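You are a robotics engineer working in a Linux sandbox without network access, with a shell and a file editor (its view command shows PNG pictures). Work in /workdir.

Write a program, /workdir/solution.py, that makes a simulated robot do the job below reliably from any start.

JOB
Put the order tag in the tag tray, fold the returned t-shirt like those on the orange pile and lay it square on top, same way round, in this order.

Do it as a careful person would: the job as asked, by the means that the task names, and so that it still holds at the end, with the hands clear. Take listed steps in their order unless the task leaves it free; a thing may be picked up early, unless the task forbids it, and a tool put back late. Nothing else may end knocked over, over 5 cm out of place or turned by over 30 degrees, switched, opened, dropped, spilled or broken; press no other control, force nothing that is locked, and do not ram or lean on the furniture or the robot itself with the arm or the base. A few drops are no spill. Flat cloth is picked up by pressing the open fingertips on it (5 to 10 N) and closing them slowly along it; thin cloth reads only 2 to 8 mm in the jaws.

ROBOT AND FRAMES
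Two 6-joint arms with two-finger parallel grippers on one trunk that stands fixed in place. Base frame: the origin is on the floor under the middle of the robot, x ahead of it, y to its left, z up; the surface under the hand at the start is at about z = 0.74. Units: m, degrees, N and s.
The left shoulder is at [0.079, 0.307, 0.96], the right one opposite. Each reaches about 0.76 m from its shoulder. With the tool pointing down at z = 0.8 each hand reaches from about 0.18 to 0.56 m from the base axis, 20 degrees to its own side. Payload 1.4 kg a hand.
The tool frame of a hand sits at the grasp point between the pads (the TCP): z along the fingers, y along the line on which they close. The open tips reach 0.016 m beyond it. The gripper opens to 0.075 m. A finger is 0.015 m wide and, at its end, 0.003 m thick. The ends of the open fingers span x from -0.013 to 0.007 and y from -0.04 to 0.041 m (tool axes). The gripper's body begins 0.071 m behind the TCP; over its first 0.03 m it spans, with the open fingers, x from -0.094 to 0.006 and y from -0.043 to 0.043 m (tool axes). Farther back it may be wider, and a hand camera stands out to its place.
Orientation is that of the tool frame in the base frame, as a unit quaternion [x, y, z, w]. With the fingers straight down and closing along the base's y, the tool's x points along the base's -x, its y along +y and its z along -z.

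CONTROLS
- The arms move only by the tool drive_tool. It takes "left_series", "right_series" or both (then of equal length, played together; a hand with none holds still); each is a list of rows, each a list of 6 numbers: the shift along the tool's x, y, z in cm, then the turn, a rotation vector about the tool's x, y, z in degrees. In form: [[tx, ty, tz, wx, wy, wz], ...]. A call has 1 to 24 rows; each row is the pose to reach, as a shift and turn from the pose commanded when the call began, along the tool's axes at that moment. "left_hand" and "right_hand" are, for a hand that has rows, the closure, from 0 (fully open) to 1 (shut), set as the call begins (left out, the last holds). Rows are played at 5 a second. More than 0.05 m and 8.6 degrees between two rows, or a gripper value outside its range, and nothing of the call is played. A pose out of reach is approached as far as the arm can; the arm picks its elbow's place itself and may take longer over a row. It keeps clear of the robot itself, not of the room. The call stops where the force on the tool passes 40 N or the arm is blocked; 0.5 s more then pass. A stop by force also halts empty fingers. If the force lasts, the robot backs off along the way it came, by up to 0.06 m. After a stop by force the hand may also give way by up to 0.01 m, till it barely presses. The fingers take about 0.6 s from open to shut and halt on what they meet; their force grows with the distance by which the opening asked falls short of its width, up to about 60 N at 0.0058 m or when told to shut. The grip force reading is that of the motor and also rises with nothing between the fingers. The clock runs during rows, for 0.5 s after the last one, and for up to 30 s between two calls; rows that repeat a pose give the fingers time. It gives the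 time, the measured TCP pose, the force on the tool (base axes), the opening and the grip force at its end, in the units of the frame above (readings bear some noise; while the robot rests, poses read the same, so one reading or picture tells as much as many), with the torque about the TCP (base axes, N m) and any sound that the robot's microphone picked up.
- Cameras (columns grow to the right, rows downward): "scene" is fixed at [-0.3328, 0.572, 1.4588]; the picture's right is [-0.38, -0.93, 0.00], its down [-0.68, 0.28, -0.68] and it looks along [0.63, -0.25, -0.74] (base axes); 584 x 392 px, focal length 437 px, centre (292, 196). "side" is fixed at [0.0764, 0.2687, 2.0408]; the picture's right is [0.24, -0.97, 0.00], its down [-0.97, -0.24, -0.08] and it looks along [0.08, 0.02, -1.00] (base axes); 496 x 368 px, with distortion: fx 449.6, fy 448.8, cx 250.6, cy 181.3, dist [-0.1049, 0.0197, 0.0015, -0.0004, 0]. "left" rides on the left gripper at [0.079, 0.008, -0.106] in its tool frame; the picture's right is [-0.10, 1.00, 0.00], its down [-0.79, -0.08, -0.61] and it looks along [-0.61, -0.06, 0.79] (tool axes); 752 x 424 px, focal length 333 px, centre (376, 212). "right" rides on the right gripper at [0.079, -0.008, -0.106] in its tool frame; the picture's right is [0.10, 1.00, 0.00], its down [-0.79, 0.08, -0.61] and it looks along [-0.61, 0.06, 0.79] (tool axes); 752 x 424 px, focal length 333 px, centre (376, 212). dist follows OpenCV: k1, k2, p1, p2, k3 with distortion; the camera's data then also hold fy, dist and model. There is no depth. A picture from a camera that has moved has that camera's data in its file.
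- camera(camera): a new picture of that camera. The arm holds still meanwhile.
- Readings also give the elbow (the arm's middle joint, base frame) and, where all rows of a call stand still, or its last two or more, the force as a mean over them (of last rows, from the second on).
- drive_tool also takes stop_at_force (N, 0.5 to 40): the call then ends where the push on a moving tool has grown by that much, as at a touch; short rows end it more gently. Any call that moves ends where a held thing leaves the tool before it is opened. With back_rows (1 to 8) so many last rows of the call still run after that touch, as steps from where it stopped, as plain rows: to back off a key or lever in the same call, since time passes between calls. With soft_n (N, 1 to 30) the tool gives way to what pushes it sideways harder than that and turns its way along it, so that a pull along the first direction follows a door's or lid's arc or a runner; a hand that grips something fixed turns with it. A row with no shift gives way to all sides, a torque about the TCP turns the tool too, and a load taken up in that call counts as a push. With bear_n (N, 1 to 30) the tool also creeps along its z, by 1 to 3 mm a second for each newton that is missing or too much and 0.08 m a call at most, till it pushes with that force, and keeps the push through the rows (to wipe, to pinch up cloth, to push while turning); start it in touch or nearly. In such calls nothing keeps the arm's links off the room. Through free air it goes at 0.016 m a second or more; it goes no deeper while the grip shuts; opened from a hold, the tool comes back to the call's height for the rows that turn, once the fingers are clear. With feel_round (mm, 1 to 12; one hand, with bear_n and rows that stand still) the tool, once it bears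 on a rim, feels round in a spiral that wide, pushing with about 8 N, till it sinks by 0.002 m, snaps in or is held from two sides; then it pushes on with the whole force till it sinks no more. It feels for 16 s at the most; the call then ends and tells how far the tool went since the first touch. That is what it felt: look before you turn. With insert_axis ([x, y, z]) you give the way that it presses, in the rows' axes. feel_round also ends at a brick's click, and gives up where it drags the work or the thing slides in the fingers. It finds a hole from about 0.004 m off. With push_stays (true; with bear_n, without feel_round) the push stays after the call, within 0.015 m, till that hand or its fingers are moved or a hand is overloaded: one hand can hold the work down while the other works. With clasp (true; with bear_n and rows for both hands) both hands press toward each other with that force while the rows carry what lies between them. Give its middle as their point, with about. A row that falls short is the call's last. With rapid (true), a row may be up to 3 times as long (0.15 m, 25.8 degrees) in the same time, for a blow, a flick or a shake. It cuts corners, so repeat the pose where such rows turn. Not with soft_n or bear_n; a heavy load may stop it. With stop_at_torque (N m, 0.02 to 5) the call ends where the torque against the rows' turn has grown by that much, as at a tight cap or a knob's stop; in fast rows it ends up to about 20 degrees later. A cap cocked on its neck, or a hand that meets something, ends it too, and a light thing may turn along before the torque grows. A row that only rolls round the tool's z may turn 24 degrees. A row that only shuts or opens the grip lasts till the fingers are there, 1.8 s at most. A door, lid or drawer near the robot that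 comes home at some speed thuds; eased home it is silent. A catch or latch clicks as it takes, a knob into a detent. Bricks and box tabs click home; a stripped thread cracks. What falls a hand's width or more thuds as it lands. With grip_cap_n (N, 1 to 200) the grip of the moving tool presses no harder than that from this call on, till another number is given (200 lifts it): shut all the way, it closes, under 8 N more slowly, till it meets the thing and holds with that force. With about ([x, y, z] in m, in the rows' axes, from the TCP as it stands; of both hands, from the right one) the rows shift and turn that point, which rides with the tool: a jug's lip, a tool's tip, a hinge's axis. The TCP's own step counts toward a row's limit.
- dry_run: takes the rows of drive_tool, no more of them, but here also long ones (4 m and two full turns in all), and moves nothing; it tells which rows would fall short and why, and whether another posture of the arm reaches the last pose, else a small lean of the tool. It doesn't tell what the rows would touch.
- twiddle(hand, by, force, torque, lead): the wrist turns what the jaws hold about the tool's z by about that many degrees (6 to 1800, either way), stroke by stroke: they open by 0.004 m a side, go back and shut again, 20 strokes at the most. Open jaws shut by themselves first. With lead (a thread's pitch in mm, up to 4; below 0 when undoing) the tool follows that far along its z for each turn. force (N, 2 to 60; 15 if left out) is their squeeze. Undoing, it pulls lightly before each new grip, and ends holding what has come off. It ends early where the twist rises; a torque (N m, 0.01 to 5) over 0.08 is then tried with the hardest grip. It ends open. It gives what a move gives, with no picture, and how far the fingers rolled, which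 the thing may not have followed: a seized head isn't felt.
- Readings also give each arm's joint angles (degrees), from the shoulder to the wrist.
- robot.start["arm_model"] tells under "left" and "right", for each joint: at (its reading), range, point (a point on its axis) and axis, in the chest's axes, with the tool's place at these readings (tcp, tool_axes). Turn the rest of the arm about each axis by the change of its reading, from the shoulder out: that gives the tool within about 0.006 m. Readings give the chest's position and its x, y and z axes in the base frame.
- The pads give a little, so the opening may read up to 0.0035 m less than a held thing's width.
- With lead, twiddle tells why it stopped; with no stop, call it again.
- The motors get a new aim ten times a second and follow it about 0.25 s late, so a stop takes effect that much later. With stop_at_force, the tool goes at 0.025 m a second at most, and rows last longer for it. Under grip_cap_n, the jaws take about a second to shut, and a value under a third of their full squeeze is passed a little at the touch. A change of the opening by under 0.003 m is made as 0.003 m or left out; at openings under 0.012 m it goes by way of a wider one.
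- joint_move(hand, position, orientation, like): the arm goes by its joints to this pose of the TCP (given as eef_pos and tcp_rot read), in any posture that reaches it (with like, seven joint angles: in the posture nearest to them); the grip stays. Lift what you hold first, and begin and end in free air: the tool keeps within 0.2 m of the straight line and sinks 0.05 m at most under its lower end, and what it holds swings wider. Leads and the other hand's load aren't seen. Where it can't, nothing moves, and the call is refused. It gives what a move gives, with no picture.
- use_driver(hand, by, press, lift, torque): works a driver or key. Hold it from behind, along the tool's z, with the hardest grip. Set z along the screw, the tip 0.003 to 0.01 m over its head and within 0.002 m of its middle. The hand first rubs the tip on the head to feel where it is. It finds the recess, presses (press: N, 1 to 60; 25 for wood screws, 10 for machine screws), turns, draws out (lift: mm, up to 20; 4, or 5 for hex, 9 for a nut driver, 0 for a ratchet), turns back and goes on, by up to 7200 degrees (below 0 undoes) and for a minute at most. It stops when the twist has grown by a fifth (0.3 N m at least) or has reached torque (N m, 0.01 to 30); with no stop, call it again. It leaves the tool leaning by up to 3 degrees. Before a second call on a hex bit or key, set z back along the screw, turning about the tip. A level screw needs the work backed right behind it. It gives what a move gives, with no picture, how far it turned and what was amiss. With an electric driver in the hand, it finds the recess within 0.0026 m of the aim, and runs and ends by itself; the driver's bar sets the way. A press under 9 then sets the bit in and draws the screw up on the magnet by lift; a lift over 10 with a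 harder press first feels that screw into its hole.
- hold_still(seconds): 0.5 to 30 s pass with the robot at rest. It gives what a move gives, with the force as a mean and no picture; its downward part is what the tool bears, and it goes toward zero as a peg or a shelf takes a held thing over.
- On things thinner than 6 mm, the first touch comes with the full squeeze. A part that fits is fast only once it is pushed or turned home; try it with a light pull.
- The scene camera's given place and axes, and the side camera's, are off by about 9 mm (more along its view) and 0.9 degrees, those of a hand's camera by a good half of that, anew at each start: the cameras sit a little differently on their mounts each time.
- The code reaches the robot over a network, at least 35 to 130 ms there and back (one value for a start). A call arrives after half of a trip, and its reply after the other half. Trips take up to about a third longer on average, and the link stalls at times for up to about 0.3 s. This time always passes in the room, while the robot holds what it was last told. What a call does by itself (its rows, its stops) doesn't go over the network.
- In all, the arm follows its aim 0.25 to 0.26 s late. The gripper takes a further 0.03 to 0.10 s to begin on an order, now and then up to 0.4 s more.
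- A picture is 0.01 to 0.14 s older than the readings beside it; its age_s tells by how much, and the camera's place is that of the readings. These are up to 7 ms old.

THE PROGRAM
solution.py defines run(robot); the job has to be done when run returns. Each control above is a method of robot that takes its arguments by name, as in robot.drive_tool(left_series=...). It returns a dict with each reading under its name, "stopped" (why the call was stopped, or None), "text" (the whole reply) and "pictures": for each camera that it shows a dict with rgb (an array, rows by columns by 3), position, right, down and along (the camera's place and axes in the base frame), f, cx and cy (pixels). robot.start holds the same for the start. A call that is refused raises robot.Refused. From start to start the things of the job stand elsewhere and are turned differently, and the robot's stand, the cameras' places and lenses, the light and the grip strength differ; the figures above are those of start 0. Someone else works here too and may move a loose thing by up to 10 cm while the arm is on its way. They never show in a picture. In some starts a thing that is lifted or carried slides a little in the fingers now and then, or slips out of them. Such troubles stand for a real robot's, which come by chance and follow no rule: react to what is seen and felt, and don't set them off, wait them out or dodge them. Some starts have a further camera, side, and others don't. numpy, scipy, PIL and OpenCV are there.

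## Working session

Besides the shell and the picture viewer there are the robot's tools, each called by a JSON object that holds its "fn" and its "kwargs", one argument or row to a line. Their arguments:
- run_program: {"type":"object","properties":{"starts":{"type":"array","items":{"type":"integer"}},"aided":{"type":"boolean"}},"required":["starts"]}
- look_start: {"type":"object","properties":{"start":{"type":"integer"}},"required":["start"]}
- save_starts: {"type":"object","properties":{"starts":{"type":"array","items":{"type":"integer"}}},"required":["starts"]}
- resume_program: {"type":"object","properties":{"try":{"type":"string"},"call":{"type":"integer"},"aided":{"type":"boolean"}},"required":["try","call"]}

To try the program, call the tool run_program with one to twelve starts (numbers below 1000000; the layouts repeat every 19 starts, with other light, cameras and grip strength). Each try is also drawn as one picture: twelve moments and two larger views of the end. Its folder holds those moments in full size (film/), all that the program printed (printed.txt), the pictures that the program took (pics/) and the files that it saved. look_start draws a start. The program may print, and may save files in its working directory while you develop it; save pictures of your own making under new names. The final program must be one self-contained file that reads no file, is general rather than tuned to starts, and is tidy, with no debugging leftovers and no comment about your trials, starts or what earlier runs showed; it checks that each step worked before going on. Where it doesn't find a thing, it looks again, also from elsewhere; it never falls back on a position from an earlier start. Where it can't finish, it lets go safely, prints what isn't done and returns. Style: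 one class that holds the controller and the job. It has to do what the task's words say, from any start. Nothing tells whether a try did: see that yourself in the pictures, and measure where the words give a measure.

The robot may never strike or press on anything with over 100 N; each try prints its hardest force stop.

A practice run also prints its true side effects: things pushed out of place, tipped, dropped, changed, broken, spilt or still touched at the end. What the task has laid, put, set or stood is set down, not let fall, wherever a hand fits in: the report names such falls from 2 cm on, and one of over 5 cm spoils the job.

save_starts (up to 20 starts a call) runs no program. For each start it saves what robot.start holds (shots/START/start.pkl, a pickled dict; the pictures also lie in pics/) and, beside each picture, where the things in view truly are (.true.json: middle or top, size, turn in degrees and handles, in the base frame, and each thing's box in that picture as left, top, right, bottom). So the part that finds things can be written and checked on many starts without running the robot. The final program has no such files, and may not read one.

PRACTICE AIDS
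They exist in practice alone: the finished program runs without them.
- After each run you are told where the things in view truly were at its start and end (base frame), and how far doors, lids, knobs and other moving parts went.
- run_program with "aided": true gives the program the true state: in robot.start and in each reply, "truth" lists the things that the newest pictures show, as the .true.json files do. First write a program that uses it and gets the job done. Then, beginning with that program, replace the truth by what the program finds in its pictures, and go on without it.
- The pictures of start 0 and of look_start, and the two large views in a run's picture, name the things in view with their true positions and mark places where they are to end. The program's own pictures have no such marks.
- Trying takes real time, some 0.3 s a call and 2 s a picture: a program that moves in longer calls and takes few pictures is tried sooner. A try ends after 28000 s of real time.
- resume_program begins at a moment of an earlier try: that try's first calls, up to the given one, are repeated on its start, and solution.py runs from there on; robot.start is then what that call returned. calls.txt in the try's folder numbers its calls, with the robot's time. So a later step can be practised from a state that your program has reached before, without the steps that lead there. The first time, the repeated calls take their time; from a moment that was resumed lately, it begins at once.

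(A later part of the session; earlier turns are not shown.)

```bash
cd /workdir && cat src/b_seeing.py src/c_tag.py
```

```text
    # -------------------------------------------------------------------- seeing

    @staticmethod
    def classify(rgb):
        """What each pixel shows, going by its hue against the table's, and its redness."""
        image = cv2.GaussianBlur(rgb.astype(np.float32), (0, 0), 1.0) + 4
        red, blue = np.log(image[..., 0] / image[..., 1]), np.log(image[..., 2] / image[..., 1])
        teal = (red < -0.14) & (np.abs(blue) < 0.15) & (image[..., 1] > 50)
        table_red, table_blue, table_green = (
            [np.median(channel[teal]) for channel in (red, blue, image[..., 1])] if teal.sum() > 500
            else (-0.23, -0.02, 110))
        red, blue = red - table_red - 0.23, blue - table_blue - 0.02
        labels = np.full(red.shape, OTHER, np.uint8)
        labels[(red < -0.125) & (np.abs(blue) < 0.2) & (image[..., 1] > 30)] = TABLE
        labels[(blue > 0.15) & (red < 0)] = TRAY
        labels[(red > 0.09) & (blue < -0.1)] = CLOTH
        bright = image[..., 1] > 1.08 * table_green
        labels[(red > 0) & (red < 0.24) & (blue < -0.1) & bright] = PRINT
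        labels[(blue < -0.33) & (red > -0.15) & (red < 0.16) & (image[..., 1] > 0.85 * table_green)] = TAG
        return labels, red

    def shoot(self, camera):
        """A new picture with what is needed to place its camera."""
        picture = self.call('camera', camera=camera)['pictures'][camera]
        labels, red = self.classify(picture['rgb'])
        return {'camera': camera, 'labels': labels, 'red': red, 'rgb': picture['rgb'],
                'focal': np.array([picture['f'], picture.get('fy') or picture['f']]),
                'centre': np.array([picture['cx'], picture['cy']]), 'dist': picture.get('dist'),
                'position': np.array(picture['position']),
                'axes': np.array([picture['right'], picture['down'], picture['along']]),
                'tool': self.read_pose(camera) if camera in HANDS else None}

    def eye(self, view, errors=None):
        """The true position and axes of a picture's camera."""
        errors = self.errors[view['camera']] if errors is None else errors
        turn = Rotation.from_rotvec(errors[:3], degrees=True).as_matrix()
        if view['tool'] is None:
            return view['position'] + errors[3:6], view['axes'] @ turn.T
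        read, read_axes = view['tool']
        position, axes = self.chain(view['camera'], self.joints_for(view['camera'], read, read_axes) + errors[6:])[2]
        return (position + axes @ (read_axes.T @ (view['position'] - read) + errors[3:6]),
                view['axes'] @ (axes @ turn @ read_axes.T).T)

    def pixels_of(self, view, points):
        """Where points appear in a picture; far outside it if they lie behind the camera."""
        position, axes = self.eye(view)
        local = (np.asarray(points) - position) @ axes.T
        flat = local[..., :2] / np.maximum(local[..., 2:], 1e-3)
        if view['dist'] is not None:
            k1, k2, p1, p2, k3 = view['dist']
            x, y = flat[..., 0], flat[..., 1]
            square = np.minimum(x * x + y * y, 1.5)
            gain = 1 + square * (k1 + square * (k2 + square * k3))
            flat = np.stack([x * gain + 2 * p1 * x * y + p2 * (square + 2 * x * x),
                             y * gain + p1 * (square + 2 * y * y) + 2 * p2 * x * y], -1)
        return np.clip(flat * view['focal'] + view['centre'], -5000, 5000)

    @staticmethod
    def rays_of(view, pixels):
        """Pixels as undistorted rays in the camera's axes."""
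        flat = (np.asarray(pixels, float).reshape(-1, 2) - view['centre']) / view['focal']
        if view['dist'] is not None and len(flat):
            flat = cv2.undistortPoints(flat[:, None], np.eye(3), np.array(view['dist'], float))[:, 0]
        return np.c_[flat, np.ones(len(flat))]

    def on_plane(self, view, rays, height):
        """Where rays meet the level plane at a height above the table."""
        position, axes = self.eye(view)
        rays = rays @ axes
        return position[:2] + rays[:, :2] * (TABLE_Z + height - position[2]) / np.minimum(rays[:, 2:], -0.02)

    def sample(self, view, image, grid, height, border=0):
        """An image of a view, read at a grid of places in a level plane."""
        pixels = self.pixels_of(view, np.dstack([grid, np.full(grid.shape[:2], TABLE_Z + height)])).astype(np.float32)
        mode = cv2.INTER_NEAREST if image.dtype == np.uint8 else cv2.INTER_LINEAR
        return cv2.remap(image, pixels, None, mode, borderValue=border)

    @staticmethod
    def grid(low, high, step):
        return np.dstack(np.meshgrid(np.arange(low[0], high[0], step), np.arange(low[1], high[1], step), indexing='ij'))

    @staticmethod
    def morph(mask, operation, size):
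        kernel = cv2.getStructuringElement(cv2.MORPH_ELLIPSE, (size, size))
        return cv2.morphologyEx(mask.astype(np.uint8), operation, kernel) > 0

    @staticmethod
    def outlines(mask):
        contours = cv2.findContours(mask.astype(np.uint8), cv2.RETR_EXTERNAL, cv2.CHAIN_APPROX_NONE)[0]
        return [contour[:, 0] for contour in contours]

    @staticmethod
    def thinned(points, count):
        return points[::max(1, int(np.ceil(len(points) / count)))]

    def solid(self, thing, place):
        """Points round the foot and the top of a thing that stands at a place."""
        (length, width, height), radius = SIZES[thing], CORNER_RADIUS[thing]
        rim = self.direction(np.arange(15, 360, 30)).T
        rim = self.to_base(place, np.sign(rim) * (np.array([length, width]) / 2 - radius) + 1.035 * radius * rim)
        return np.vstack([np.c_[rim, np.full(len(rim), TABLE_Z + rise)] for rise in (0, height)])

    def blobs(self, view, thing):
        """Patches of a thing's colour on the table: their middles, areas and edges against the table."""
        labels = view['labels']
        mask = (labels == CLOTH) | (labels == PRINT) if thing == 'pile' else labels == COLOUR[thing]
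        backdrop = (labels == TABLE) | ((labels == TRAY) & (thing == 'tag'))
        backdrop = self.morph(self.morph(backdrop, cv2.MORPH_OPEN, 3), cv2.MORPH_DILATE, 9)
        backdrop[:3], backdrop[-3:], backdrop[:, :3], backdrop[:, -3:] = False, False, False, False
        found = []
        for outline in self.outlines(self.morph(mask, cv2.MORPH_CLOSE, 5)):
            edge = outline[backdrop[outline[:, 1], outline[:, 0]]]
            if len(edge) < max(15, 0.25 * len(outline)):
                continue
            plan = self.on_plane(view, self.rays_of(view, outline), SIZES[thing][2] / 2)
            middle = (plan.min(axis=0) + plan.max(axis=0)) / 2
            area = cv2.contourArea(cv2.convexHull(plan.astype(np.float32))) / np.prod(SIZES[thing][:2])
            if self.outside(self.table, middle) < 0.02 and 0.25 < area < 4:
                found.append({'middle': middle, 'whole': len(edge) / len(outline), 'plan': plan,
                              'rays': self.rays_of(view, self.thinned(edge, 50)),
                              'sun': self.sun_in(view, outline, SIZES[thing][2]) if thing == 'pile' else None})
        return found

    def sun_in(self, view, outline, height):
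        """The ray to the print's disc, if it shows whole within an outline."""
        for patch in self.outlines(self.morph(view['labels'] == PRINT, cv2.MORPH_OPEN, 3)):
            if len(patch) < 12 or cv2.pointPolygonTest(outline, patch.mean(axis=0), False) < 0:
                continue
            rays = self.rays_of(view, patch)
            plan = self.on_plane(view, rays, height).astype(np.float32)
            area, radius = cv2.contourArea(plan), cv2.minEnclosingCircle(plan * 1000)[1] / 1000
            if 0.02 < radius < 0.034 and area > 0.66 * np.pi * radius ** 2:
                return rays.mean(axis=0)
        return None

    def shape_misfit(self, view, eye, thing, place, blob):
        """How many pixels a patch's edge, and the print in it, lie from where a thing at a place has them."""
        local = (self.solid(thing, place) - eye[0]) @ eye[1].T
        flat = local[:, :2] / np.maximum(local[:, 2:], 0.02)
        hull = flat[cv2.convexHull(flat.astype(np.float32), returnPoints=False)[:, 0]]
        normals = (np.roll(hull, -1, axis=0) - hull) @ [[0, -1], [1, 0]]
        normals /= np.linalg.norm(normals, axis=1, keepdims=True) + 1e-12
        misses = (blob['rays'][:, :2] @ normals.T - (hull * normals).sum(axis=1)).max(axis=1) * view['focal'][0] + 0.5
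        if blob['sun'] is None:
            return misses
        sun = eye[1] @ (self.point(self.to_base(place, PILE_SUN), SIZES[thing][2]) - eye[0])
        return np.r_[misses, np.tile((blob['sun'][:2] - sun[:2] / max(sun[2], 0.02)) * view['focal'], 20)]

    def table_rim(self, view):
        """Rays along the borders of the table's colour that no thing of the job makes."""
        labels = view['labels']
        keep = ~self.morph(self.morph((labels == TRAY) | (labels == TAG) | (view['red'] > 0.3), cv2.MORPH_OPEN, 3),
                           cv2.MORPH_DILATE, 15)
        keep[:4], keep[-4:], keep[:, :4], keep[:, -4:] = False, False, False, False
        rim = [outline for outline in self.outlines(self.morph(labels == TABLE, cv2.MORPH_OPEN, 5)) if len(outline) > 150]
        rim = np.vstack(rim + [np.zeros((0, 2), int)])
        rays = self.rays_of(view, rim[keep[rim[:, 1], rim[:, 0]]])
        return self.thinned(rays[np.abs(self.rim_misfit(view, self.eye(view), self.table, rays)) < 30], 150)

    def rim_misfit(self, view, eye, table, rays):
        """How many pixels the rays pass from the nearest edge of the table."""
        corners = self.to_base(table, np.array([[1, 1], [1, -1], [-1, -1], [-1, 1]]) * np.array(table[3:5]) / 2)
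        corners = (np.c_[corners, np.full(4, TABLE_Z)] - eye[0]) @ eye[1].T
        lines = np.cross(corners, np.roll(corners, -1, axis=0))
        misses = rays @ (lines / np.linalg.norm(lines[:, :2], axis=1, keepdims=True)).T * view['focal'][0] + 0.5
        return misses[np.arange(len(rays)), np.abs(misses).argmin(axis=1)]

    @staticmethod
    def adjust(start, spread, terms, scales):
        """Robust least squares. Terms are (indices, function of those values, weight); spread is the prior's."""
        values = np.array(start, float)
        for scale in scales:
            normal, slope = np.diag(spread ** -2.0), (values - start) / spread ** 2
            for indices, misfit, weight in terms:
                residual = misfit(values[indices])
                nudges = np.diag(1e-3 * spread[indices])
                jacobian = np.stack([(misfit(values[indices] + nudge) - residual) / nudge.sum() for nudge in nudges], 1)
                jacobian[np.abs(jacobian * spread[indices]).max(axis=1) > 1000] = 0
                weights = weight / (1 + (residual / scale) ** 2) ** 2
                normal[np.ix_(indices, indices)] += jacobian.T @ (weights[:, None] * jacobian)
                slope[indices] += jacobian.T @ (weights * residual)
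            values -= np.linalg.solve(normal, slope)
        return values

    def find_table(self, views):
        """The rectangle that holds the most of the table's colour and the least else."""
        grid = self.grid((-0.6, -1.3), (1.4, 1.3), 0.01)
        seen = np.array([self.sample(view, view['labels'], grid, 0, 255) for view in views])
        score = np.clip((seen == TABLE).sum(axis=0) - 0.6 * (seen == OTHER).sum(axis=0), -1, 1)
        points, score = grid[score != 0], score[score != 0]
        best = (0, None)
        for turn in np.arange(-45.0, 45.0):
            cells = np.round(self.to_local((0, 0, turn), points) * 100).astype(int) + 200
            limits = np.array([[0, 400], [0, 400]])
            for axis in (0, 1, 0, 1):
                within = (cells[:, 1 - axis] >= limits[1 - axis, 0]) & (cells[:, 1 - axis] <= limits[1 - axis, 1])
                gains = score[within] if limits.max() < 400 else np.maximum(score[within], 0) - 0.1
                total = np.cumsum(np.bincount(cells[within, axis], gains, 400))
                end = (total - np.minimum.accumulate(total)).argmax()
                limits[axis] = end - total[end::-1].argmin() + 1, end
            gain = total[end] - total[:end + 1].min()
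            if gain > best[0]:
                best = gain, (*self.to_base((0, 0, turn), limits.mean(axis=1) / 100 - 2), turn,
                              *(np.diff(limits)[:, 0] + 1) / 100)
        if best[0] < 1000:
            raise RuntimeError('the table is not to be seen')
        self.table = np.array(best[1])

    def sightings(self, views, thing, near):
        """For each view that shows it, the patch of a thing that is near a place."""
        found = []
        for view in views:
            blobs = [blob for blob in self.blobs(view, thing) if np.linalg.norm(blob['middle'] - near[:2]) < 0.09]
            if blobs:
                found.append((view, max(blobs, key=lambda blob: len(blob['plan']))))
        return found

    def locate(self, views, thing, tolerance=1.5):
        """Find a thing where its shape best explains the pictures; whether it was found."""
        middles = []
        for blob in sorted((blob for view in views for blob in self.blobs(view, thing)), key=lambda blob: -blob['whole']):
            if all(np.linalg.norm(blob['middle'] - middle) > 0.07 for middle in middles):
                middles.append(blob['middle'])
        best = (15, None)
        for middle in middles[:4]:
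            terms = [(np.arange(3), lambda place, view=view, eye=self.eye(view), blob=blob:
                      self.shape_misfit(view, eye, thing, place, blob), 1.0)
                     for view, blob in self.sightings(views, thing, middle)]
            for turn in range(0, 360 if thing == 'pile' else 180, 45):
                place = self.adjust([*middle, turn], np.array([0.05, 0.05, 60]), terms,
                                    np.geomspace(40, 2 * tolerance, 9))
                support = sum((1 / (1 + (misfit(place) / tolerance) ** 2)).sum() for _, misfit, _ in terms)
                if support > best[0]:
                    best = support, place
        if best[1] is not None:
            self.places[thing] = best[1]
        return best[1] is not None

    def calibrate(self, views):
        """Fit the joints' offsets, the cameras' mounts, the table and the things to all pictures at once."""
        names = [*self.errors, *self.places, 'table']
        blocks = [*(np.zeros(12) for _ in self.errors), *self.places.values(), self.table]
        spreads = ([[0.5] * 3 + [0.005] * 3 + [2.0] * 6 if name in HANDS else [0.9] * 3 + [0.01] * 3 + [1.0] * 6
                    for name in self.errors] + [[0.04, 0.04, 20]] * len(self.places) + [[0.04, 0.04, 4, 0.06, 0.06]])
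        index = dict(zip(names, np.split(np.arange(sum(map(len, blocks))), np.cumsum([len(b) for b in blocks]))))
        terms = []
        for view in views:
            rays = self.table_rim(view)
            if len(rays):
                terms.append((np.r_[index[view['camera']], index['table']], lambda values, view=view, rays=rays:
                              self.rim_misfit(view, self.eye(view, values[:12]), values[12:], rays), 0.03))
        for thing, place in self.places.items():
            for view, blob in self.sightings(views, thing, place):
                terms.append((np.r_[index[view['camera']], index[thing]],
                              lambda values, view=view, thing=thing, blob=blob: self.shape_misfit(
                                  view, self.eye(view, values[:12]), thing, values[12:], blob),
                              0.03 if thing == 'pile' else 0.08))
        values = self.adjust(np.concatenate(blocks), np.concatenate(spreads), terms, np.geomspace(40, 2.5, 14))
        self.errors = {name: values[index[name]] for name in self.errors}
        self.places = {thing: values[index[thing]] for thing in self.places}
        self.table = values[index['table']]

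    def lookout(self, hand, target, swing=0.0, distance=0.3, height=0.3, roll=0.0):
        """A pose from which a hand's camera sees a place on the table past the fingers."""
        radius = np.clip(self.radius(hand, target) - distance, 0.17, 0.4)
        limits = (-62, 115) if hand == 'left' else (-115, 62)
        return self.raised(hand, np.clip(self.azimuth(hand, target) + swing, *limits), radius, height, roll)

    def peek(self, hand, pose):
        self.travel(hand, pose, 0.18, opening=0.0)
        return self.shoot(hand)

    def survey(self):
        """Look all round, find the table, the tray, the tag and the pile, and calibrate on them."""
        self.move({hand: [self.rest_pose(hand)] for hand in HANDS}, opening=0.0)
        views = [self.shoot(camera) for camera in (*self.fixed_cameras, *HANDS)]
        for hand, side in zip(HANDS, (1, -1)):
            views += [self.peek(hand, self.raised(hand, side * azimuth, 0.2, 0.3)) for azimuth in (70, 5, -45)]
            self.rest([hand])
        self.find_table(views)
        for thing in SIZES:
            self.locate(views, thing, 8)
        for hand in HANDS:
            targets = sorted([place[:2] for place in self.places.values()] + [np.array(self.table[:2])],
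                             key=lambda target: self.azimuth(hand, target))
            for target, roll in zip(targets, itertools.cycle((35, -35))):
                if self.radius(hand, target) < 0.85:
                    views.append(self.peek(hand, self.lookout(hand, target, -roll / 2, 0.08, 0.19, roll)))
                    views.append(self.peek(hand, self.lookout(hand, target, roll / 4, 0.25, 0.36, -roll / 2)))
            self.rest([hand])
        for tolerance in (8, 2):
            for thing in SIZES:
                self.locate(views, thing, tolerance)
            self.calibrate(views)
        return views

    def nearer_hand(self, place):
        return min(HANDS, key=lambda hand: self.radius(hand, place[:2]))

    def look_for(self, thing):
        """Find a thing afresh: where it was last seen, else all round."""
        if thing in self.places:
            place = self.places[thing]
            hand = self.nearer_hand(place)
            views = [self.peek(hand, self.lookout(hand, place, swing, 0.14, 0.26, -2 * swing)) for swing in (-10, 10)]
            if self.locate(views, thing):
                return
        views = []
        for hand, side in zip(HANDS, (1, -1)):
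            views += [self.peek(hand, self.raised(hand, side * azimuth, radius, 0.3))
                      for azimuth, radius in ((-50, 0.2), (-20, 0.33), (10, 0.2), (40, 0.33), (80, 0.2))]
            self.rest([hand])
        if not self.locate(views + [self.shoot(camera) for camera in self.fixed_cameras], thing):
            raise RuntimeError(f'the {thing} is not to be seen')

    # ------------------------------------------------------------------- the tag

    def grip_width(self, hand):
        return self.reading[hand + '_grip_width']

    def correct(self, hand, pose):
        """A pose shifted to make up for how far the hand now trails its command."""
        miss = self.aimed(hand)[0] - self.actual(hand)[0]
        return pose[0] + np.clip(miss, -0.008, 0.008), pose[1]

    def tag_grasp(self, hands):
        """The hand and pose that take the tag most squarely, across its width if possible."""
        tag, options = self.places['tag'], []
        for hand, quarter in itertools.product(hands, range(4)):
            heading = tag[2] + 90 * quarter
            pose = self.level_stance(hand, self.point(tag, 0.02), [heading])
            if pose is None:
                continue
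            fingers = tag[:2] + np.outer([-0.042, 0.042], self.direction(heading + 90))
            cramped = max(0, 0.012 - min(self.outside(box, fingers).min() for box in self.obstacles()))
            cost = (self.angle_between(pose[1], self.attitude(heading)) + 40 * (quarter % 2) + 5000 * cramped
                    + 0.1 * abs(self.wrap(heading - self.azimuth(hand, tag)))
                    + 500 * max(0, self.radius(hand, self.places['tray'][:2]) - 0.55))
            options.append((cost, hand, pose))
        if not options:
            raise RuntimeError('the tag is out of reach')
        return min(options, key=lambda option: option[0])[1:]

    def pick_tag(self):
        """The hand that now holds the tag, or None."""
        hand = self.tag_grasp(HANDS)[0]
        for _ in range(4):
            before = self.places['tag']
            position, axes = self.tag_grasp([hand])[1]
            self.travel(hand, self.lean(hand, position + 0.06 * UP, axes), 0.1, FULL_OPENING, 0.235)
            if not self.locate([self.shoot(hand)], 'tag'):
                return None
            after = self.places['tag']
            if np.linalg.norm(after[:2] - before[:2]) < 0.012 and abs(self.wrap(after[2] - before[2], 180)) < 8:
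                break
        position = self.point(self.places['tag'], 0.02)
        self.move({hand: [(position + 0.035 * UP, axes)]}, 0.1)
        if self.move({hand: [self.correct(hand, (position, axes))]}, 0.08):
            self.set_jaws([hand], 0.0, grip_cap_n=25)
        self.holding[hand] = 0.03 < self.grip_width(hand) < 0.068
        if self.holding[hand]:
            return hand
        self.set_jaws([hand], FULL_OPENING)
        return None

    def tray_stance(self, hand, grasp):
        """A pose that sets the tag down in the tray, leaning as nearly as possible as in the grasp."""
        tray, options = self.places['tray'], []
        inward = -self.direction(self.azimuth(hand, tray))
        for shift, turn in itertools.product((0.0, 0.018), range(-90, 91, 15)):
            axes = self.turn(2, self.azimuth(hand, tray) + turn - self.bearing(grasp[:, 1]) + 90) @ grasp
            pose = self.lean(hand, self.point(tray[:2] + shift * inward, 0.026), axes)
            if pose is not None:
                lean = self.angle_between(axes, pose[1])
                options.append((lean + 100 * shift + 0.02 * abs(turn),
                                (pose[0] + 0.02 * np.sin(np.radians(lean)) * UP, pose[1])))
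        if not options:
            raise RuntimeError('the tray is out of reach')
        return min(options, key=lambda option: option[0])[1]

    def carry_tag(self, hand):
        grasp, width = self.aimed(hand)[1], self.grip_width(hand)
        for _ in range(4):
            before = self.places['tray']
            position, axes = self.tray_stance(hand, grasp)
            above = self.lean(hand, self.point(position, 0.075), axes)
            if not self.move({hand: self.way_over(hand, above, 0.075)}, 0.15) or self.grip_width(hand) < 0.02:
                break
            if not self.locate([self.shoot(camera) for camera in (hand, *self.fixed_cameras)], 'tray'):
                self.places['tray'] = before
            if np.linalg.norm(self.places['tray'][:2] - before[:2]) < 0.015:
                self.move({hand: [self.correct(hand, (position, axes))]}, 0.08)
                break
        self.holding[hand] = False
        self.set_jaws([hand], min(FULL_OPENING, width + 0.014))
        position, axes = self.aimed(hand)
        self.move({hand: [self.lean(hand, self.point(position, 0.1), axes)]}, 0.15)

    def put_tag_in_tray(self):
        for _ in range(6):
            self.look_for('tray')
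            self.look_for('tag')
            if self.outside(self.box_of('tray'), self.places['tag']) < -0.02:
                return
            hand = self.pick_tag()
            if hand:
                self.carry_tag(hand)
                self.places['tag'] = self.places['tray']
        raise RuntimeError('the tag is not in the tray')
```

```bash
cd /workdir && cat src/d_cloth.py src/e_fold.py src/f_pile.py
```

```text
    # -------------------------------------------------------- seeing the t-shirt

    def room(self, points):
        """How far points are from the table's edge, the tray and the pile."""
        return np.minimum.reduce([-self.outside(self.table, points)]
                                 + [self.outside(box, points) for box in self.obstacles()])

    def chart(self, views, height=0.005):
        """The t-shirt from above: cells that some picture shows as cloth and none as table."""
        grid = self.grid((-0.1, -0.9), (1.0, 0.8), CELL)
        seen = []
        for view in views:
            labels = view['labels'].copy()
            for thing in ('tray', 'pile'):
                corners = self.solid(thing, self.places[thing])
                corners[:, :2] += 0.12 * (corners[:, :2] - self.places[thing][:2])
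                pixels = self.pixels_of(view, corners)
                if np.abs(pixels).max() < 5000:
                    hidden = cv2.fillConvexPoly(np.zeros_like(labels), cv2.convexHull(pixels.astype(np.int32)), 1)
                    labels[(hidden > 0) & (labels != TABLE)] = OTHER
            seen.append(self.sample(view, labels, grid, height))
        seen = np.array(seen)
        cloth = ((seen == CLOTH) | (seen == PRINT)).any(axis=0) & ~(seen == TABLE).any(axis=0)
        cloth = self.morph(cloth & (self.outside(self.table, grid) < 0.002), cv2.MORPH_OPEN, 3)
        outlines = self.outlines(self.morph(cloth, cv2.MORPH_CLOSE, 5))
        if not outlines or max(map(cv2.contourArea, outlines)) * CELL ** 2 < 0.003:
            return None
        outline = max(outlines, key=cv2.contourArea)
        mask = cv2.fillPoly(np.zeros(cloth.shape, np.uint8), [outline], 1) > 0
        printed = self.morph(mask, cv2.MORPH_ERODE, 3) & ((seen == PRINT).sum(axis=0) > 0.5 * (seen == CLOTH).sum(axis=0))
        return {'grid': grid, 'mask': mask, 'points': grid[mask], 'print': grid[printed], 'views': views,
                'outline': grid[outline[:, 1], outline[:, 0]], 'middle': grid[mask].mean(axis=0),
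                'area': mask.sum() * CELL ** 2}

    def watch(self, middle, hands=HANDS):
        """Look at the t-shirt, thought to lie round a place, from several sides."""
        for attempt in range(3):
            views = []
            for hand in hands:
                if self.radius(hand, middle) < 0.75 or attempt:
                    for swing, distance in ((-12, 0.36), (12, 0.2)) if hand == 'left' else ((12, 0.36), (-12, 0.2)):
                        views.append(self.peek(hand, self.lookout(hand, middle, swing * (1 + 2 * attempt), distance)))
                self.rest([hand])
            shirt = self.chart(views + [self.shoot(camera) for camera in self.fixed_cameras])
            if shirt and (attempt or np.linalg.norm(shirt['middle'] - middle) < 0.2):
                return shirt
            middle = shirt['middle'] if shirt else middle
        raise RuntimeError('the t-shirt is not to be seen')

    def tips(self, shirt):
        """The corners of the outline, sharpest first: where each is, the way into the cloth and its sharpness."""
        outline, found = shirt['outline'], []
        near = np.linalg.norm(outline[:, None] - shirt['points'][::2], axis=2) < 0.04
        cover = near.sum(axis=1) * 2 * CELL ** 2 / (np.pi * 0.04 ** 2)
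        for index in np.argsort(cover):
            if cover[index] < 0.4 and all(np.linalg.norm(outline[index] - tip['at']) > 0.06 for tip in found):
                inward = shirt['points'][::2][near[index]].mean(axis=0) - outline[index]
                found.append({'at': outline[index], 'inward': inward / np.linalg.norm(inward), 'cover': cover[index]})
        return found

    def edge_near(self, shirt, spot):
        """The point of the cloth's edge that is nearest to a spot, and the way into the cloth there."""
        outline = shirt['outline']
        index = np.linalg.norm(outline - spot, axis=1).argmin()
        piece = outline[np.arange(index - 6, index + 7) % len(outline)]
        middle = piece.mean(axis=0)
        along, inward = np.linalg.svd(piece - middle)[2]
        near = shirt['points'][np.linalg.norm(shirt['points'] - middle, axis=1) < 0.02]
        return middle + along * (along @ (outline[index] - middle)), inward * np.sign(inward @ (near.mean(axis=0) - middle))

    @staticmethod
    def beyond(polygon, points):
        """How far points lie outside a polygon; negative within it."""
        edges = np.roll(polygon, -1, axis=0) - polygon
        spans = np.asarray(points)[..., None, :] - polygon
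        shares = np.clip((spans * edges).sum(axis=-1) / (edges ** 2).sum(axis=-1), 0, 1)
        distances = np.linalg.norm(spans - shares[..., None] * edges, axis=-1).min(axis=-1)
        angles = np.degrees(np.arctan2(spans[..., 1], spans[..., 0]))
        winding = ShirtFolder.wrap(np.roll(angles, -1, axis=-1) - angles).sum(axis=-1)
        return np.where(np.abs(winding) > 180, -distances, distances)

    def match(self, shirt, polygon, turns=range(0, 360, 6)):
        """The place (x, y, turn) at which a pattern's outline best agrees with the cloth's."""
        step, centre = 4 * CELL, polygon.mean(axis=0)
        cloth = cv2.resize(shirt['mask'].astype(np.float32), None, fx=0.25, fy=0.25, interpolation=cv2.INTER_AREA)
        distance = self.beyond(polygon - centre, self.grid((-0.4, -0.4), (0.405, 0.405), step)) / step
        kernel = (-distance * np.exp(-distance ** 2 / 3) + 0.05 * (distance < 0)).astype(np.float32)
        best = (-np.inf, None)
        for turn in turns:
            turned = cv2.warpAffine(kernel, cv2.getRotationMatrix2D((40, 40), -float(turn), 1), kernel.shape)
            score = cv2.filter2D(cloth, -1, turned, borderType=cv2.BORDER_CONSTANT)
            if score.max() > best[0]:
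                spot = shirt['grid'][0, 0] + step * (np.array(np.unravel_index(score.argmax(), score.shape)) + 0.375)
                best = score.max(), [*self.to_base((*spot, turn), -centre), turn]
        outline = self.thinned(shirt['outline'], 250)
        terms = [(np.arange(3), lambda place: 1000 * self.beyond(polygon, self.to_local(place, outline)), 0.05)]
        return self.adjust(best[1], np.array([0.02, 0.02, 5]), terms, np.geomspace(15, 5, 6))

    # ------------------------------------------------------------ handling cloth

    def pinch_margin(self, hand, points):
        """Roughly how far within a hand's reach for a pinch the points lie."""
        radius = self.radius(hand, points)
        return np.minimum.reduce([PINCH_REACH - radius, radius - 0.18, self.outside(MOUNTING_PLATE, points) - 0.075,
                                  self.room(points) - 0.01])

    def pinch_stance(self, hand, spot, heading=None, height=0.0):
        """A pose with the fingertips on the cloth at a spot, as near to a heading (or its opposite) as can be."""
        azimuth = self.azimuth(hand, spot)
        wish = azimuth if heading is None else azimuth + self.wrap(heading - azimuth, 180)
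        headings = sorted(azimuth + np.arange(-100, 101, 10), key=lambda option: abs(option - wish))
        for most_tilt in (24, 40):
            pose = self.level_stance(hand, self.point(spot, height + 0.013), [wish, *headings], most_tilt)
            if pose is not None:
                return self.point(spot, height) - FINGER_TIP * pose[1][:, 2], pose[1]
        return None

    def pinch(self, poses, opening=0.04):
        """Press the open fingertips on the cloth and close them; whether every hand got some."""
        for hand, (position, axes) in poses.items():
            self.travel(hand, self.lean(hand, position + 0.05 * UP, axes), 0.1, opening)
        self.move({hand: [(position + 0.014 * UP, axes)] for hand, (position, axes) in poses.items()}, 0.12)
        self.move({hand: [self.correct(hand, (position + 0.005 * UP, axes))]
                   for hand, (position, axes) in poses.items()}, 0.1)
        self.holding.update(dict.fromkeys(poses, True))
        self.move({hand: [self.aimed(hand)] * 3 for hand in poses}, bear_n=6)
        self.set_jaws(poses, 0.0, bear_n=6, grip_cap_n=60)
        return all(self.has_cloth(hand) for hand in poses)

    def has_cloth(self, hand):
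        return self.grip_width(hand) > 0.0008

    def let_go(self, hands, opening=0.04):
        """Open the fingers and draw them up out of the cloth."""
        self.set_jaws(hands, opening)
        self.holding.update(dict.fromkeys(hands, False))
        self.move({hand: [self.lean(hand, self.aimed(hand)[0] + 0.07 * UP, self.aimed(hand)[1])] for hand in hands})

    def pair(self, middle, facing, width, height):
        """Poses of both hands side by side, on a line across the direction that they face."""
        poses = {}
        for hand, side in zip(HANDS, (0.5, -0.5)):
            spot = np.asarray(middle) + side * width * self.direction(facing + 90)
            roll = np.clip(0.7 * self.wrap(facing - self.azimuth(hand, spot)), -50, 50)
            poses[hand] = self.stance(hand, self.point(spot, height), roll)
        return poses

    def move_pair(self, steps, **options):
        poses = [self.pair(*step) for step in steps]
        return self.move({hand: [pose[hand] for pose in poses] for hand in HANDS}, **options)

    def hands_apart(self, pose_of):
        return np.linalg.norm(pose_of('left')[0] - pose_of('right')[0])

    def lift_and_stretch(self, centre):
        """Raise both pinches over the cloth and part them till it is taut; the taut width, or None if it slipped."""
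        left, right = (self.aimed(hand)[0][:2] for hand in HANDS)
        middle, facing, width = (left + right) / 2, self.wrap(self.bearing(left - right) - 90), max(
            0.22, np.linalg.norm(left - right) - 0.02)
        high = np.array([0.46, np.clip(centre[1], -0.1, 0.1)])
        steps = [(middle, facing, width, 0.08), ((middle + centre) / 2, 0.8 * facing, width, 0.22),
                 ((centre + high) / 2, 0.45 * facing, width, 0.38), (high, 0.0, width, HANG_HEIGHT)]
        steps = [step for step in steps if all(self.pair(*step).values())]
        if not self.move_pair(steps):
            return None
        while width < 0.58:
            width += 0.035
            if not self.move_pair([(high, 0.0, width, HANG_HEIGHT)]):
                return None
            if width - self.hands_apart(self.actual) > 0.015:
                break
        return self.hands_apart(self.actual) - 0.012, high

    def plan_lay(self, width, depth, spread):
        """Where the hands end, and which way they face, to lay cloth of this size in front of them."""
        ends = self.grid((0.1, -0.5), (0.6, 0.5), 0.015).reshape(-1, 2)
        best = (-np.inf, None)
        for facing in np.arange(-60.0, 61.0, 7.5):
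            def at(ahead, across):
                return ends + self.to_base((0, 0, facing), (ahead, across))
            room = np.minimum.reduce([self.room(at(share * depth, side * (half + 0.02)))
                                      for share, half in zip(np.linspace(0, 1, 6), np.linspace(width, spread, 6) / 2)
                                      for side in np.linspace(-1, 1, 7)])
            reach = np.minimum.reduce([margin for hand, side in zip(HANDS, (0.5, -0.5)) for margin in (
                self.pinch_margin(hand, at(0, side * width)) + 0.02,
                HIGH_REACH - self.radius(hand, at(depth, side * width)))])
            far = np.minimum(*(self.pinch_margin(hand, at(depth - 0.03, side * 0.27))
                               for hand, side in zip(HANDS, (0.5, -0.5))))
            score = np.minimum(room, 0.03) + 3 * np.minimum(reach, 0.0) + 0.5 * np.minimum(far, 0.04) - 1e-4 * abs(facing)
            if score.max() > best[0]:
                best = score.max(), (ends[score.argmax()], facing)
        return best[1]

    @staticmethod
    def descent(run, length):
        """Distances from the end and heights by which a hand lays down cloth that hangs from it."""
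        return [(run, length + 0.02), *np.linspace((run - 0.012, length - 0.01), (0.025, 0.028), 6), (0.0, 0.02)]

    def lay_out(self, width, high, depth, spread):
        """Shake the hanging cloth and lay it out by drawing it back over the table; the middle of where it lies."""
        end, facing = self.plan_lay(width, depth, spread)
        ahead = self.direction(facing)
        run = max([run for run in np.arange(0.1, depth + 0.06, 0.01)
                   if all(self.pair(end + (run + 0.01) * ahead, facing, width, depth + 0.02).values())], default=0.1)
        steps = [(high, 0.0, width, HANG_HEIGHT - dip) for dip in (0, 0.09, 0, 0.09, 0, 0)]
        if self.move_pair(steps, speed=0.6):
            steps = [(end + run * ahead, facing, width, HANG_HEIGHT - 0.04),
                     *((end + along * ahead, facing, width, height) for along, height in self.descent(run, depth))]
            self.move_pair([step for step in steps if all(self.pair(*step).values())])
        self.let_go(HANDS)
        return end + depth / 2 * ahead

    def spread(self, poses, shirt, depth, spread):
        if not self.pinch(poses):
            self.let_go(HANDS)
            return shirt['middle']
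        taut = self.lift_and_stretch(shirt['middle'])
        if taut is None:
            self.let_go(HANDS)
            return shirt['middle']
        self.say('taut', taut[0])
        return self.lay_out(*taut, depth, spread)

    def pair_grasp(self, first, second):
        """Poses for the two hands to pinch two spots at once, or None."""
        options = []
        for spots in ((first, second), (second, first)):
            across = self.bearing(spots[0] - spots[1])
            if abs(self.wrap(across - 90)) > 115:
                continue
            for heading in (None, 0.0, across - 90, across):
                poses = {hand: self.pinch_stance(hand, spot, heading) for hand, spot in zip(HANDS, spots)}
                if all(poses.values()):
                    gap = self.arms_gap(poses)
                    options.append((min(gap, 0.06) - 3e-4 * abs(self.wrap(across - 90)), gap, poses))
        options = [option for option in options if option[1] > 0.02]
        return max(options, key=lambda option: option[0])[2] if options else None

    def plan_line(self, hand):
        """Both ends of a line on which one hand can lay the hanging t-shirt for two hands to take its ends."""
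        middles = self.grid((0.15, -0.5), (0.65, 0.5), 0.02).reshape(-1, 2)
        best = (-np.inf, None)
        for angle in np.arange(20.0, 161.0, 10.0):
            half = 0.23 * self.direction(angle)
            ends = {'left': middles + half, 'right': middles - half}
            room = np.minimum.reduce([self.room(middles + share * half) for share in np.linspace(-1, 1, 9)]) - 0.06
            reach = np.minimum.reduce([*(self.pinch_margin(name, ends[name]) - 0.03 for name in HANDS),
                                       HIGH_REACH - 0.02 - self.radius(hand, ends[self.other(hand)])])
            score = np.minimum(room, 0.03) + 2 * np.minimum(reach, 0.02) - 1e-4 * abs(angle - 90) - 0.02 * np.abs(middles[:, 1])
            if score.max() > best[0]:
                best = score.max(), (ends[self.other(hand)][score.argmax()], ends[hand][score.argmax()])
        return best[1]

    def hang_and_lay(self, hand, pose, shirt):
        """Lift the t-shirt by one spot, so that it falls out of its folds, and lay it in a line."""
        start, end = self.plan_line(hand)
        if self.pinch({hand: pose}):
            spot = pose[0][:2]
            way = [(spot, 0.07), ((spot + shirt['middle']) / 2, 0.25), (shirt['middle'], 0.45), (start, 0.56),
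                   *((end + share * (start - end), 0.025 + 0.47 * share ** 0.9) for share in np.linspace(1, 0, 7))]
            self.move({hand: [pose for pose in (self.stance(hand, self.point(*step)) for step in way) if pose]})
        self.let_go([hand])
        return (start + end) / 2

    # ------------------------------------------------------------------- folding

    def fold_poses(self, hand, spot, goal, heading, rest):
        """Poses from a pinch at a spot over to a goal, as if the cloth turned on a hinge half way; or None."""
        first = self.pinch_stance(hand, spot, heading)
        if first is None:
            return None
        last = self.pinch_stance(hand, goal, self.bearing(first[1][:, 1]) - 90, rest)
        if last is None:
            return None
        rise = 0.42 * np.linalg.norm(goal - spot) * UP
        way = [self.lean(hand, position + lift * rise, axes) for share, lift in (
            (0.04, 0.2), (0.2, 0.65), (0.4, 1.0), (0.6, 1.0), (0.8, 0.6)) for position, axes in [self.between(first, last, share)]]
        return [first, *way, last] if all(way) else None

    def fold_over(self, ways, opening=0.035, wipe=0.03):
        """Pinch the cloth, turn it over, and stroke its end flat on letting go."""
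        held = self.pinch({hand: way[0] for hand, way in ways.items()}, opening)
        if held:
            held = self.move({hand: way[1:] for hand, way in ways.items()}, 0.15)
            self.set_jaws(ways, 0.025)
            strokes = {}
            for hand, way in ways.items():
                onward = (way[-1][0] - way[0][0]) * [1, 1, 0]
                strokes[hand] = [self.lean(hand, way[-1][0] + wipe * onward / np.linalg.norm(onward), way[-1][1]) or way[-1]]
            self.move(strokes, 0.1)
        self.let_go(ways, 0.025)
        return held

    def close_stances(self, spots, height=0.0, headings=None):
        """Poses with level fingertips at two spots close together that leave the arms room, or None."""
        options = {}
        for hand, spot in spots.items():
            azimuth = self.azimuth(hand, spot)
            wish = azimuth if headings is None else headings[hand]
            options[hand] = []
            for heading, tilt in itertools.product(azimuth + np.arange(-105, 106, 15), range(-32, 41, 8)):
                axes = self.attitude(heading, tilt)
                pose = self.point(spot, height) - FINGER_TIP * axes[:, 2], axes
                if all(self.reaches(hand, pose[0] + rise * UP, axes) for rise in (-0.004, 0.04)):
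                    options[hand].append((abs(self.wrap(heading - wish)) + abs(tilt), pose, self.balls(hand, pose)))
        if not all(options.values()):
            return None
        left, right = (np.array([option[2] for option in options[hand]]) for hand in HANDS)
        left, right = left[:, None, :, None], right[None, :, None]
        gaps = (np.linalg.norm(left[..., :3] - right[..., :3], axis=-1) - left[..., 3] - right[..., 3]).min(axis=(2, 3))
        costs = np.add.outer(*([option[0] for option in options[hand]] for hand in HANDS))
        best = np.unravel_index((costs - 8000 * np.minimum(gaps, 0.03)).argmin(), gaps.shape)
        return {hand: options[hand][index][1] for hand, index in zip(HANDS, best)} if gaps[best] > 0.012 else None

    def hinge(self, hand, first, last):
        rise = 0.42 * np.linalg.norm(last[0] - first[0]) * UP
        return [first, *(self.lean(hand, position + lift * rise, axes) for share, lift in (
            (0.04, 0.2), (0.2, 0.65), (0.4, 1.0), (0.6, 1.0), (0.8, 0.6)) for position, axes in [self.between(first, last, share)]), last]

    # ---------------------------------------------------------- sliding the pile

    def push_stance(self, hand, spot, way):
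        """A pose in which only the shut fingertips, low over the table, lead along a direction; or None."""
        azimuth, options = self.azimuth(hand, spot), []
        forward = self.turn(2, way) @ self.turn(1, -24) @ self.turn(2, -way)
        for heading in azimuth + np.arange(-90, 91, 30):
            pose = self.lean(hand, self.point(spot, 0.021), forward @ self.attitude(heading))
            if pose is not None and pose[1][:2, 2] @ self.direction(way) > 0.15:
                options.append((pose[1][2, 2] + 0.2 * abs(pose[1][:2, 1] @ self.direction(way)), pose[1]))
        if not options:
            return None
        axes = min(options, key=lambda option: option[0])[1]
        return self.point(spot, 0.009) - FINGER_TIP * axes[:, 2], axes
```

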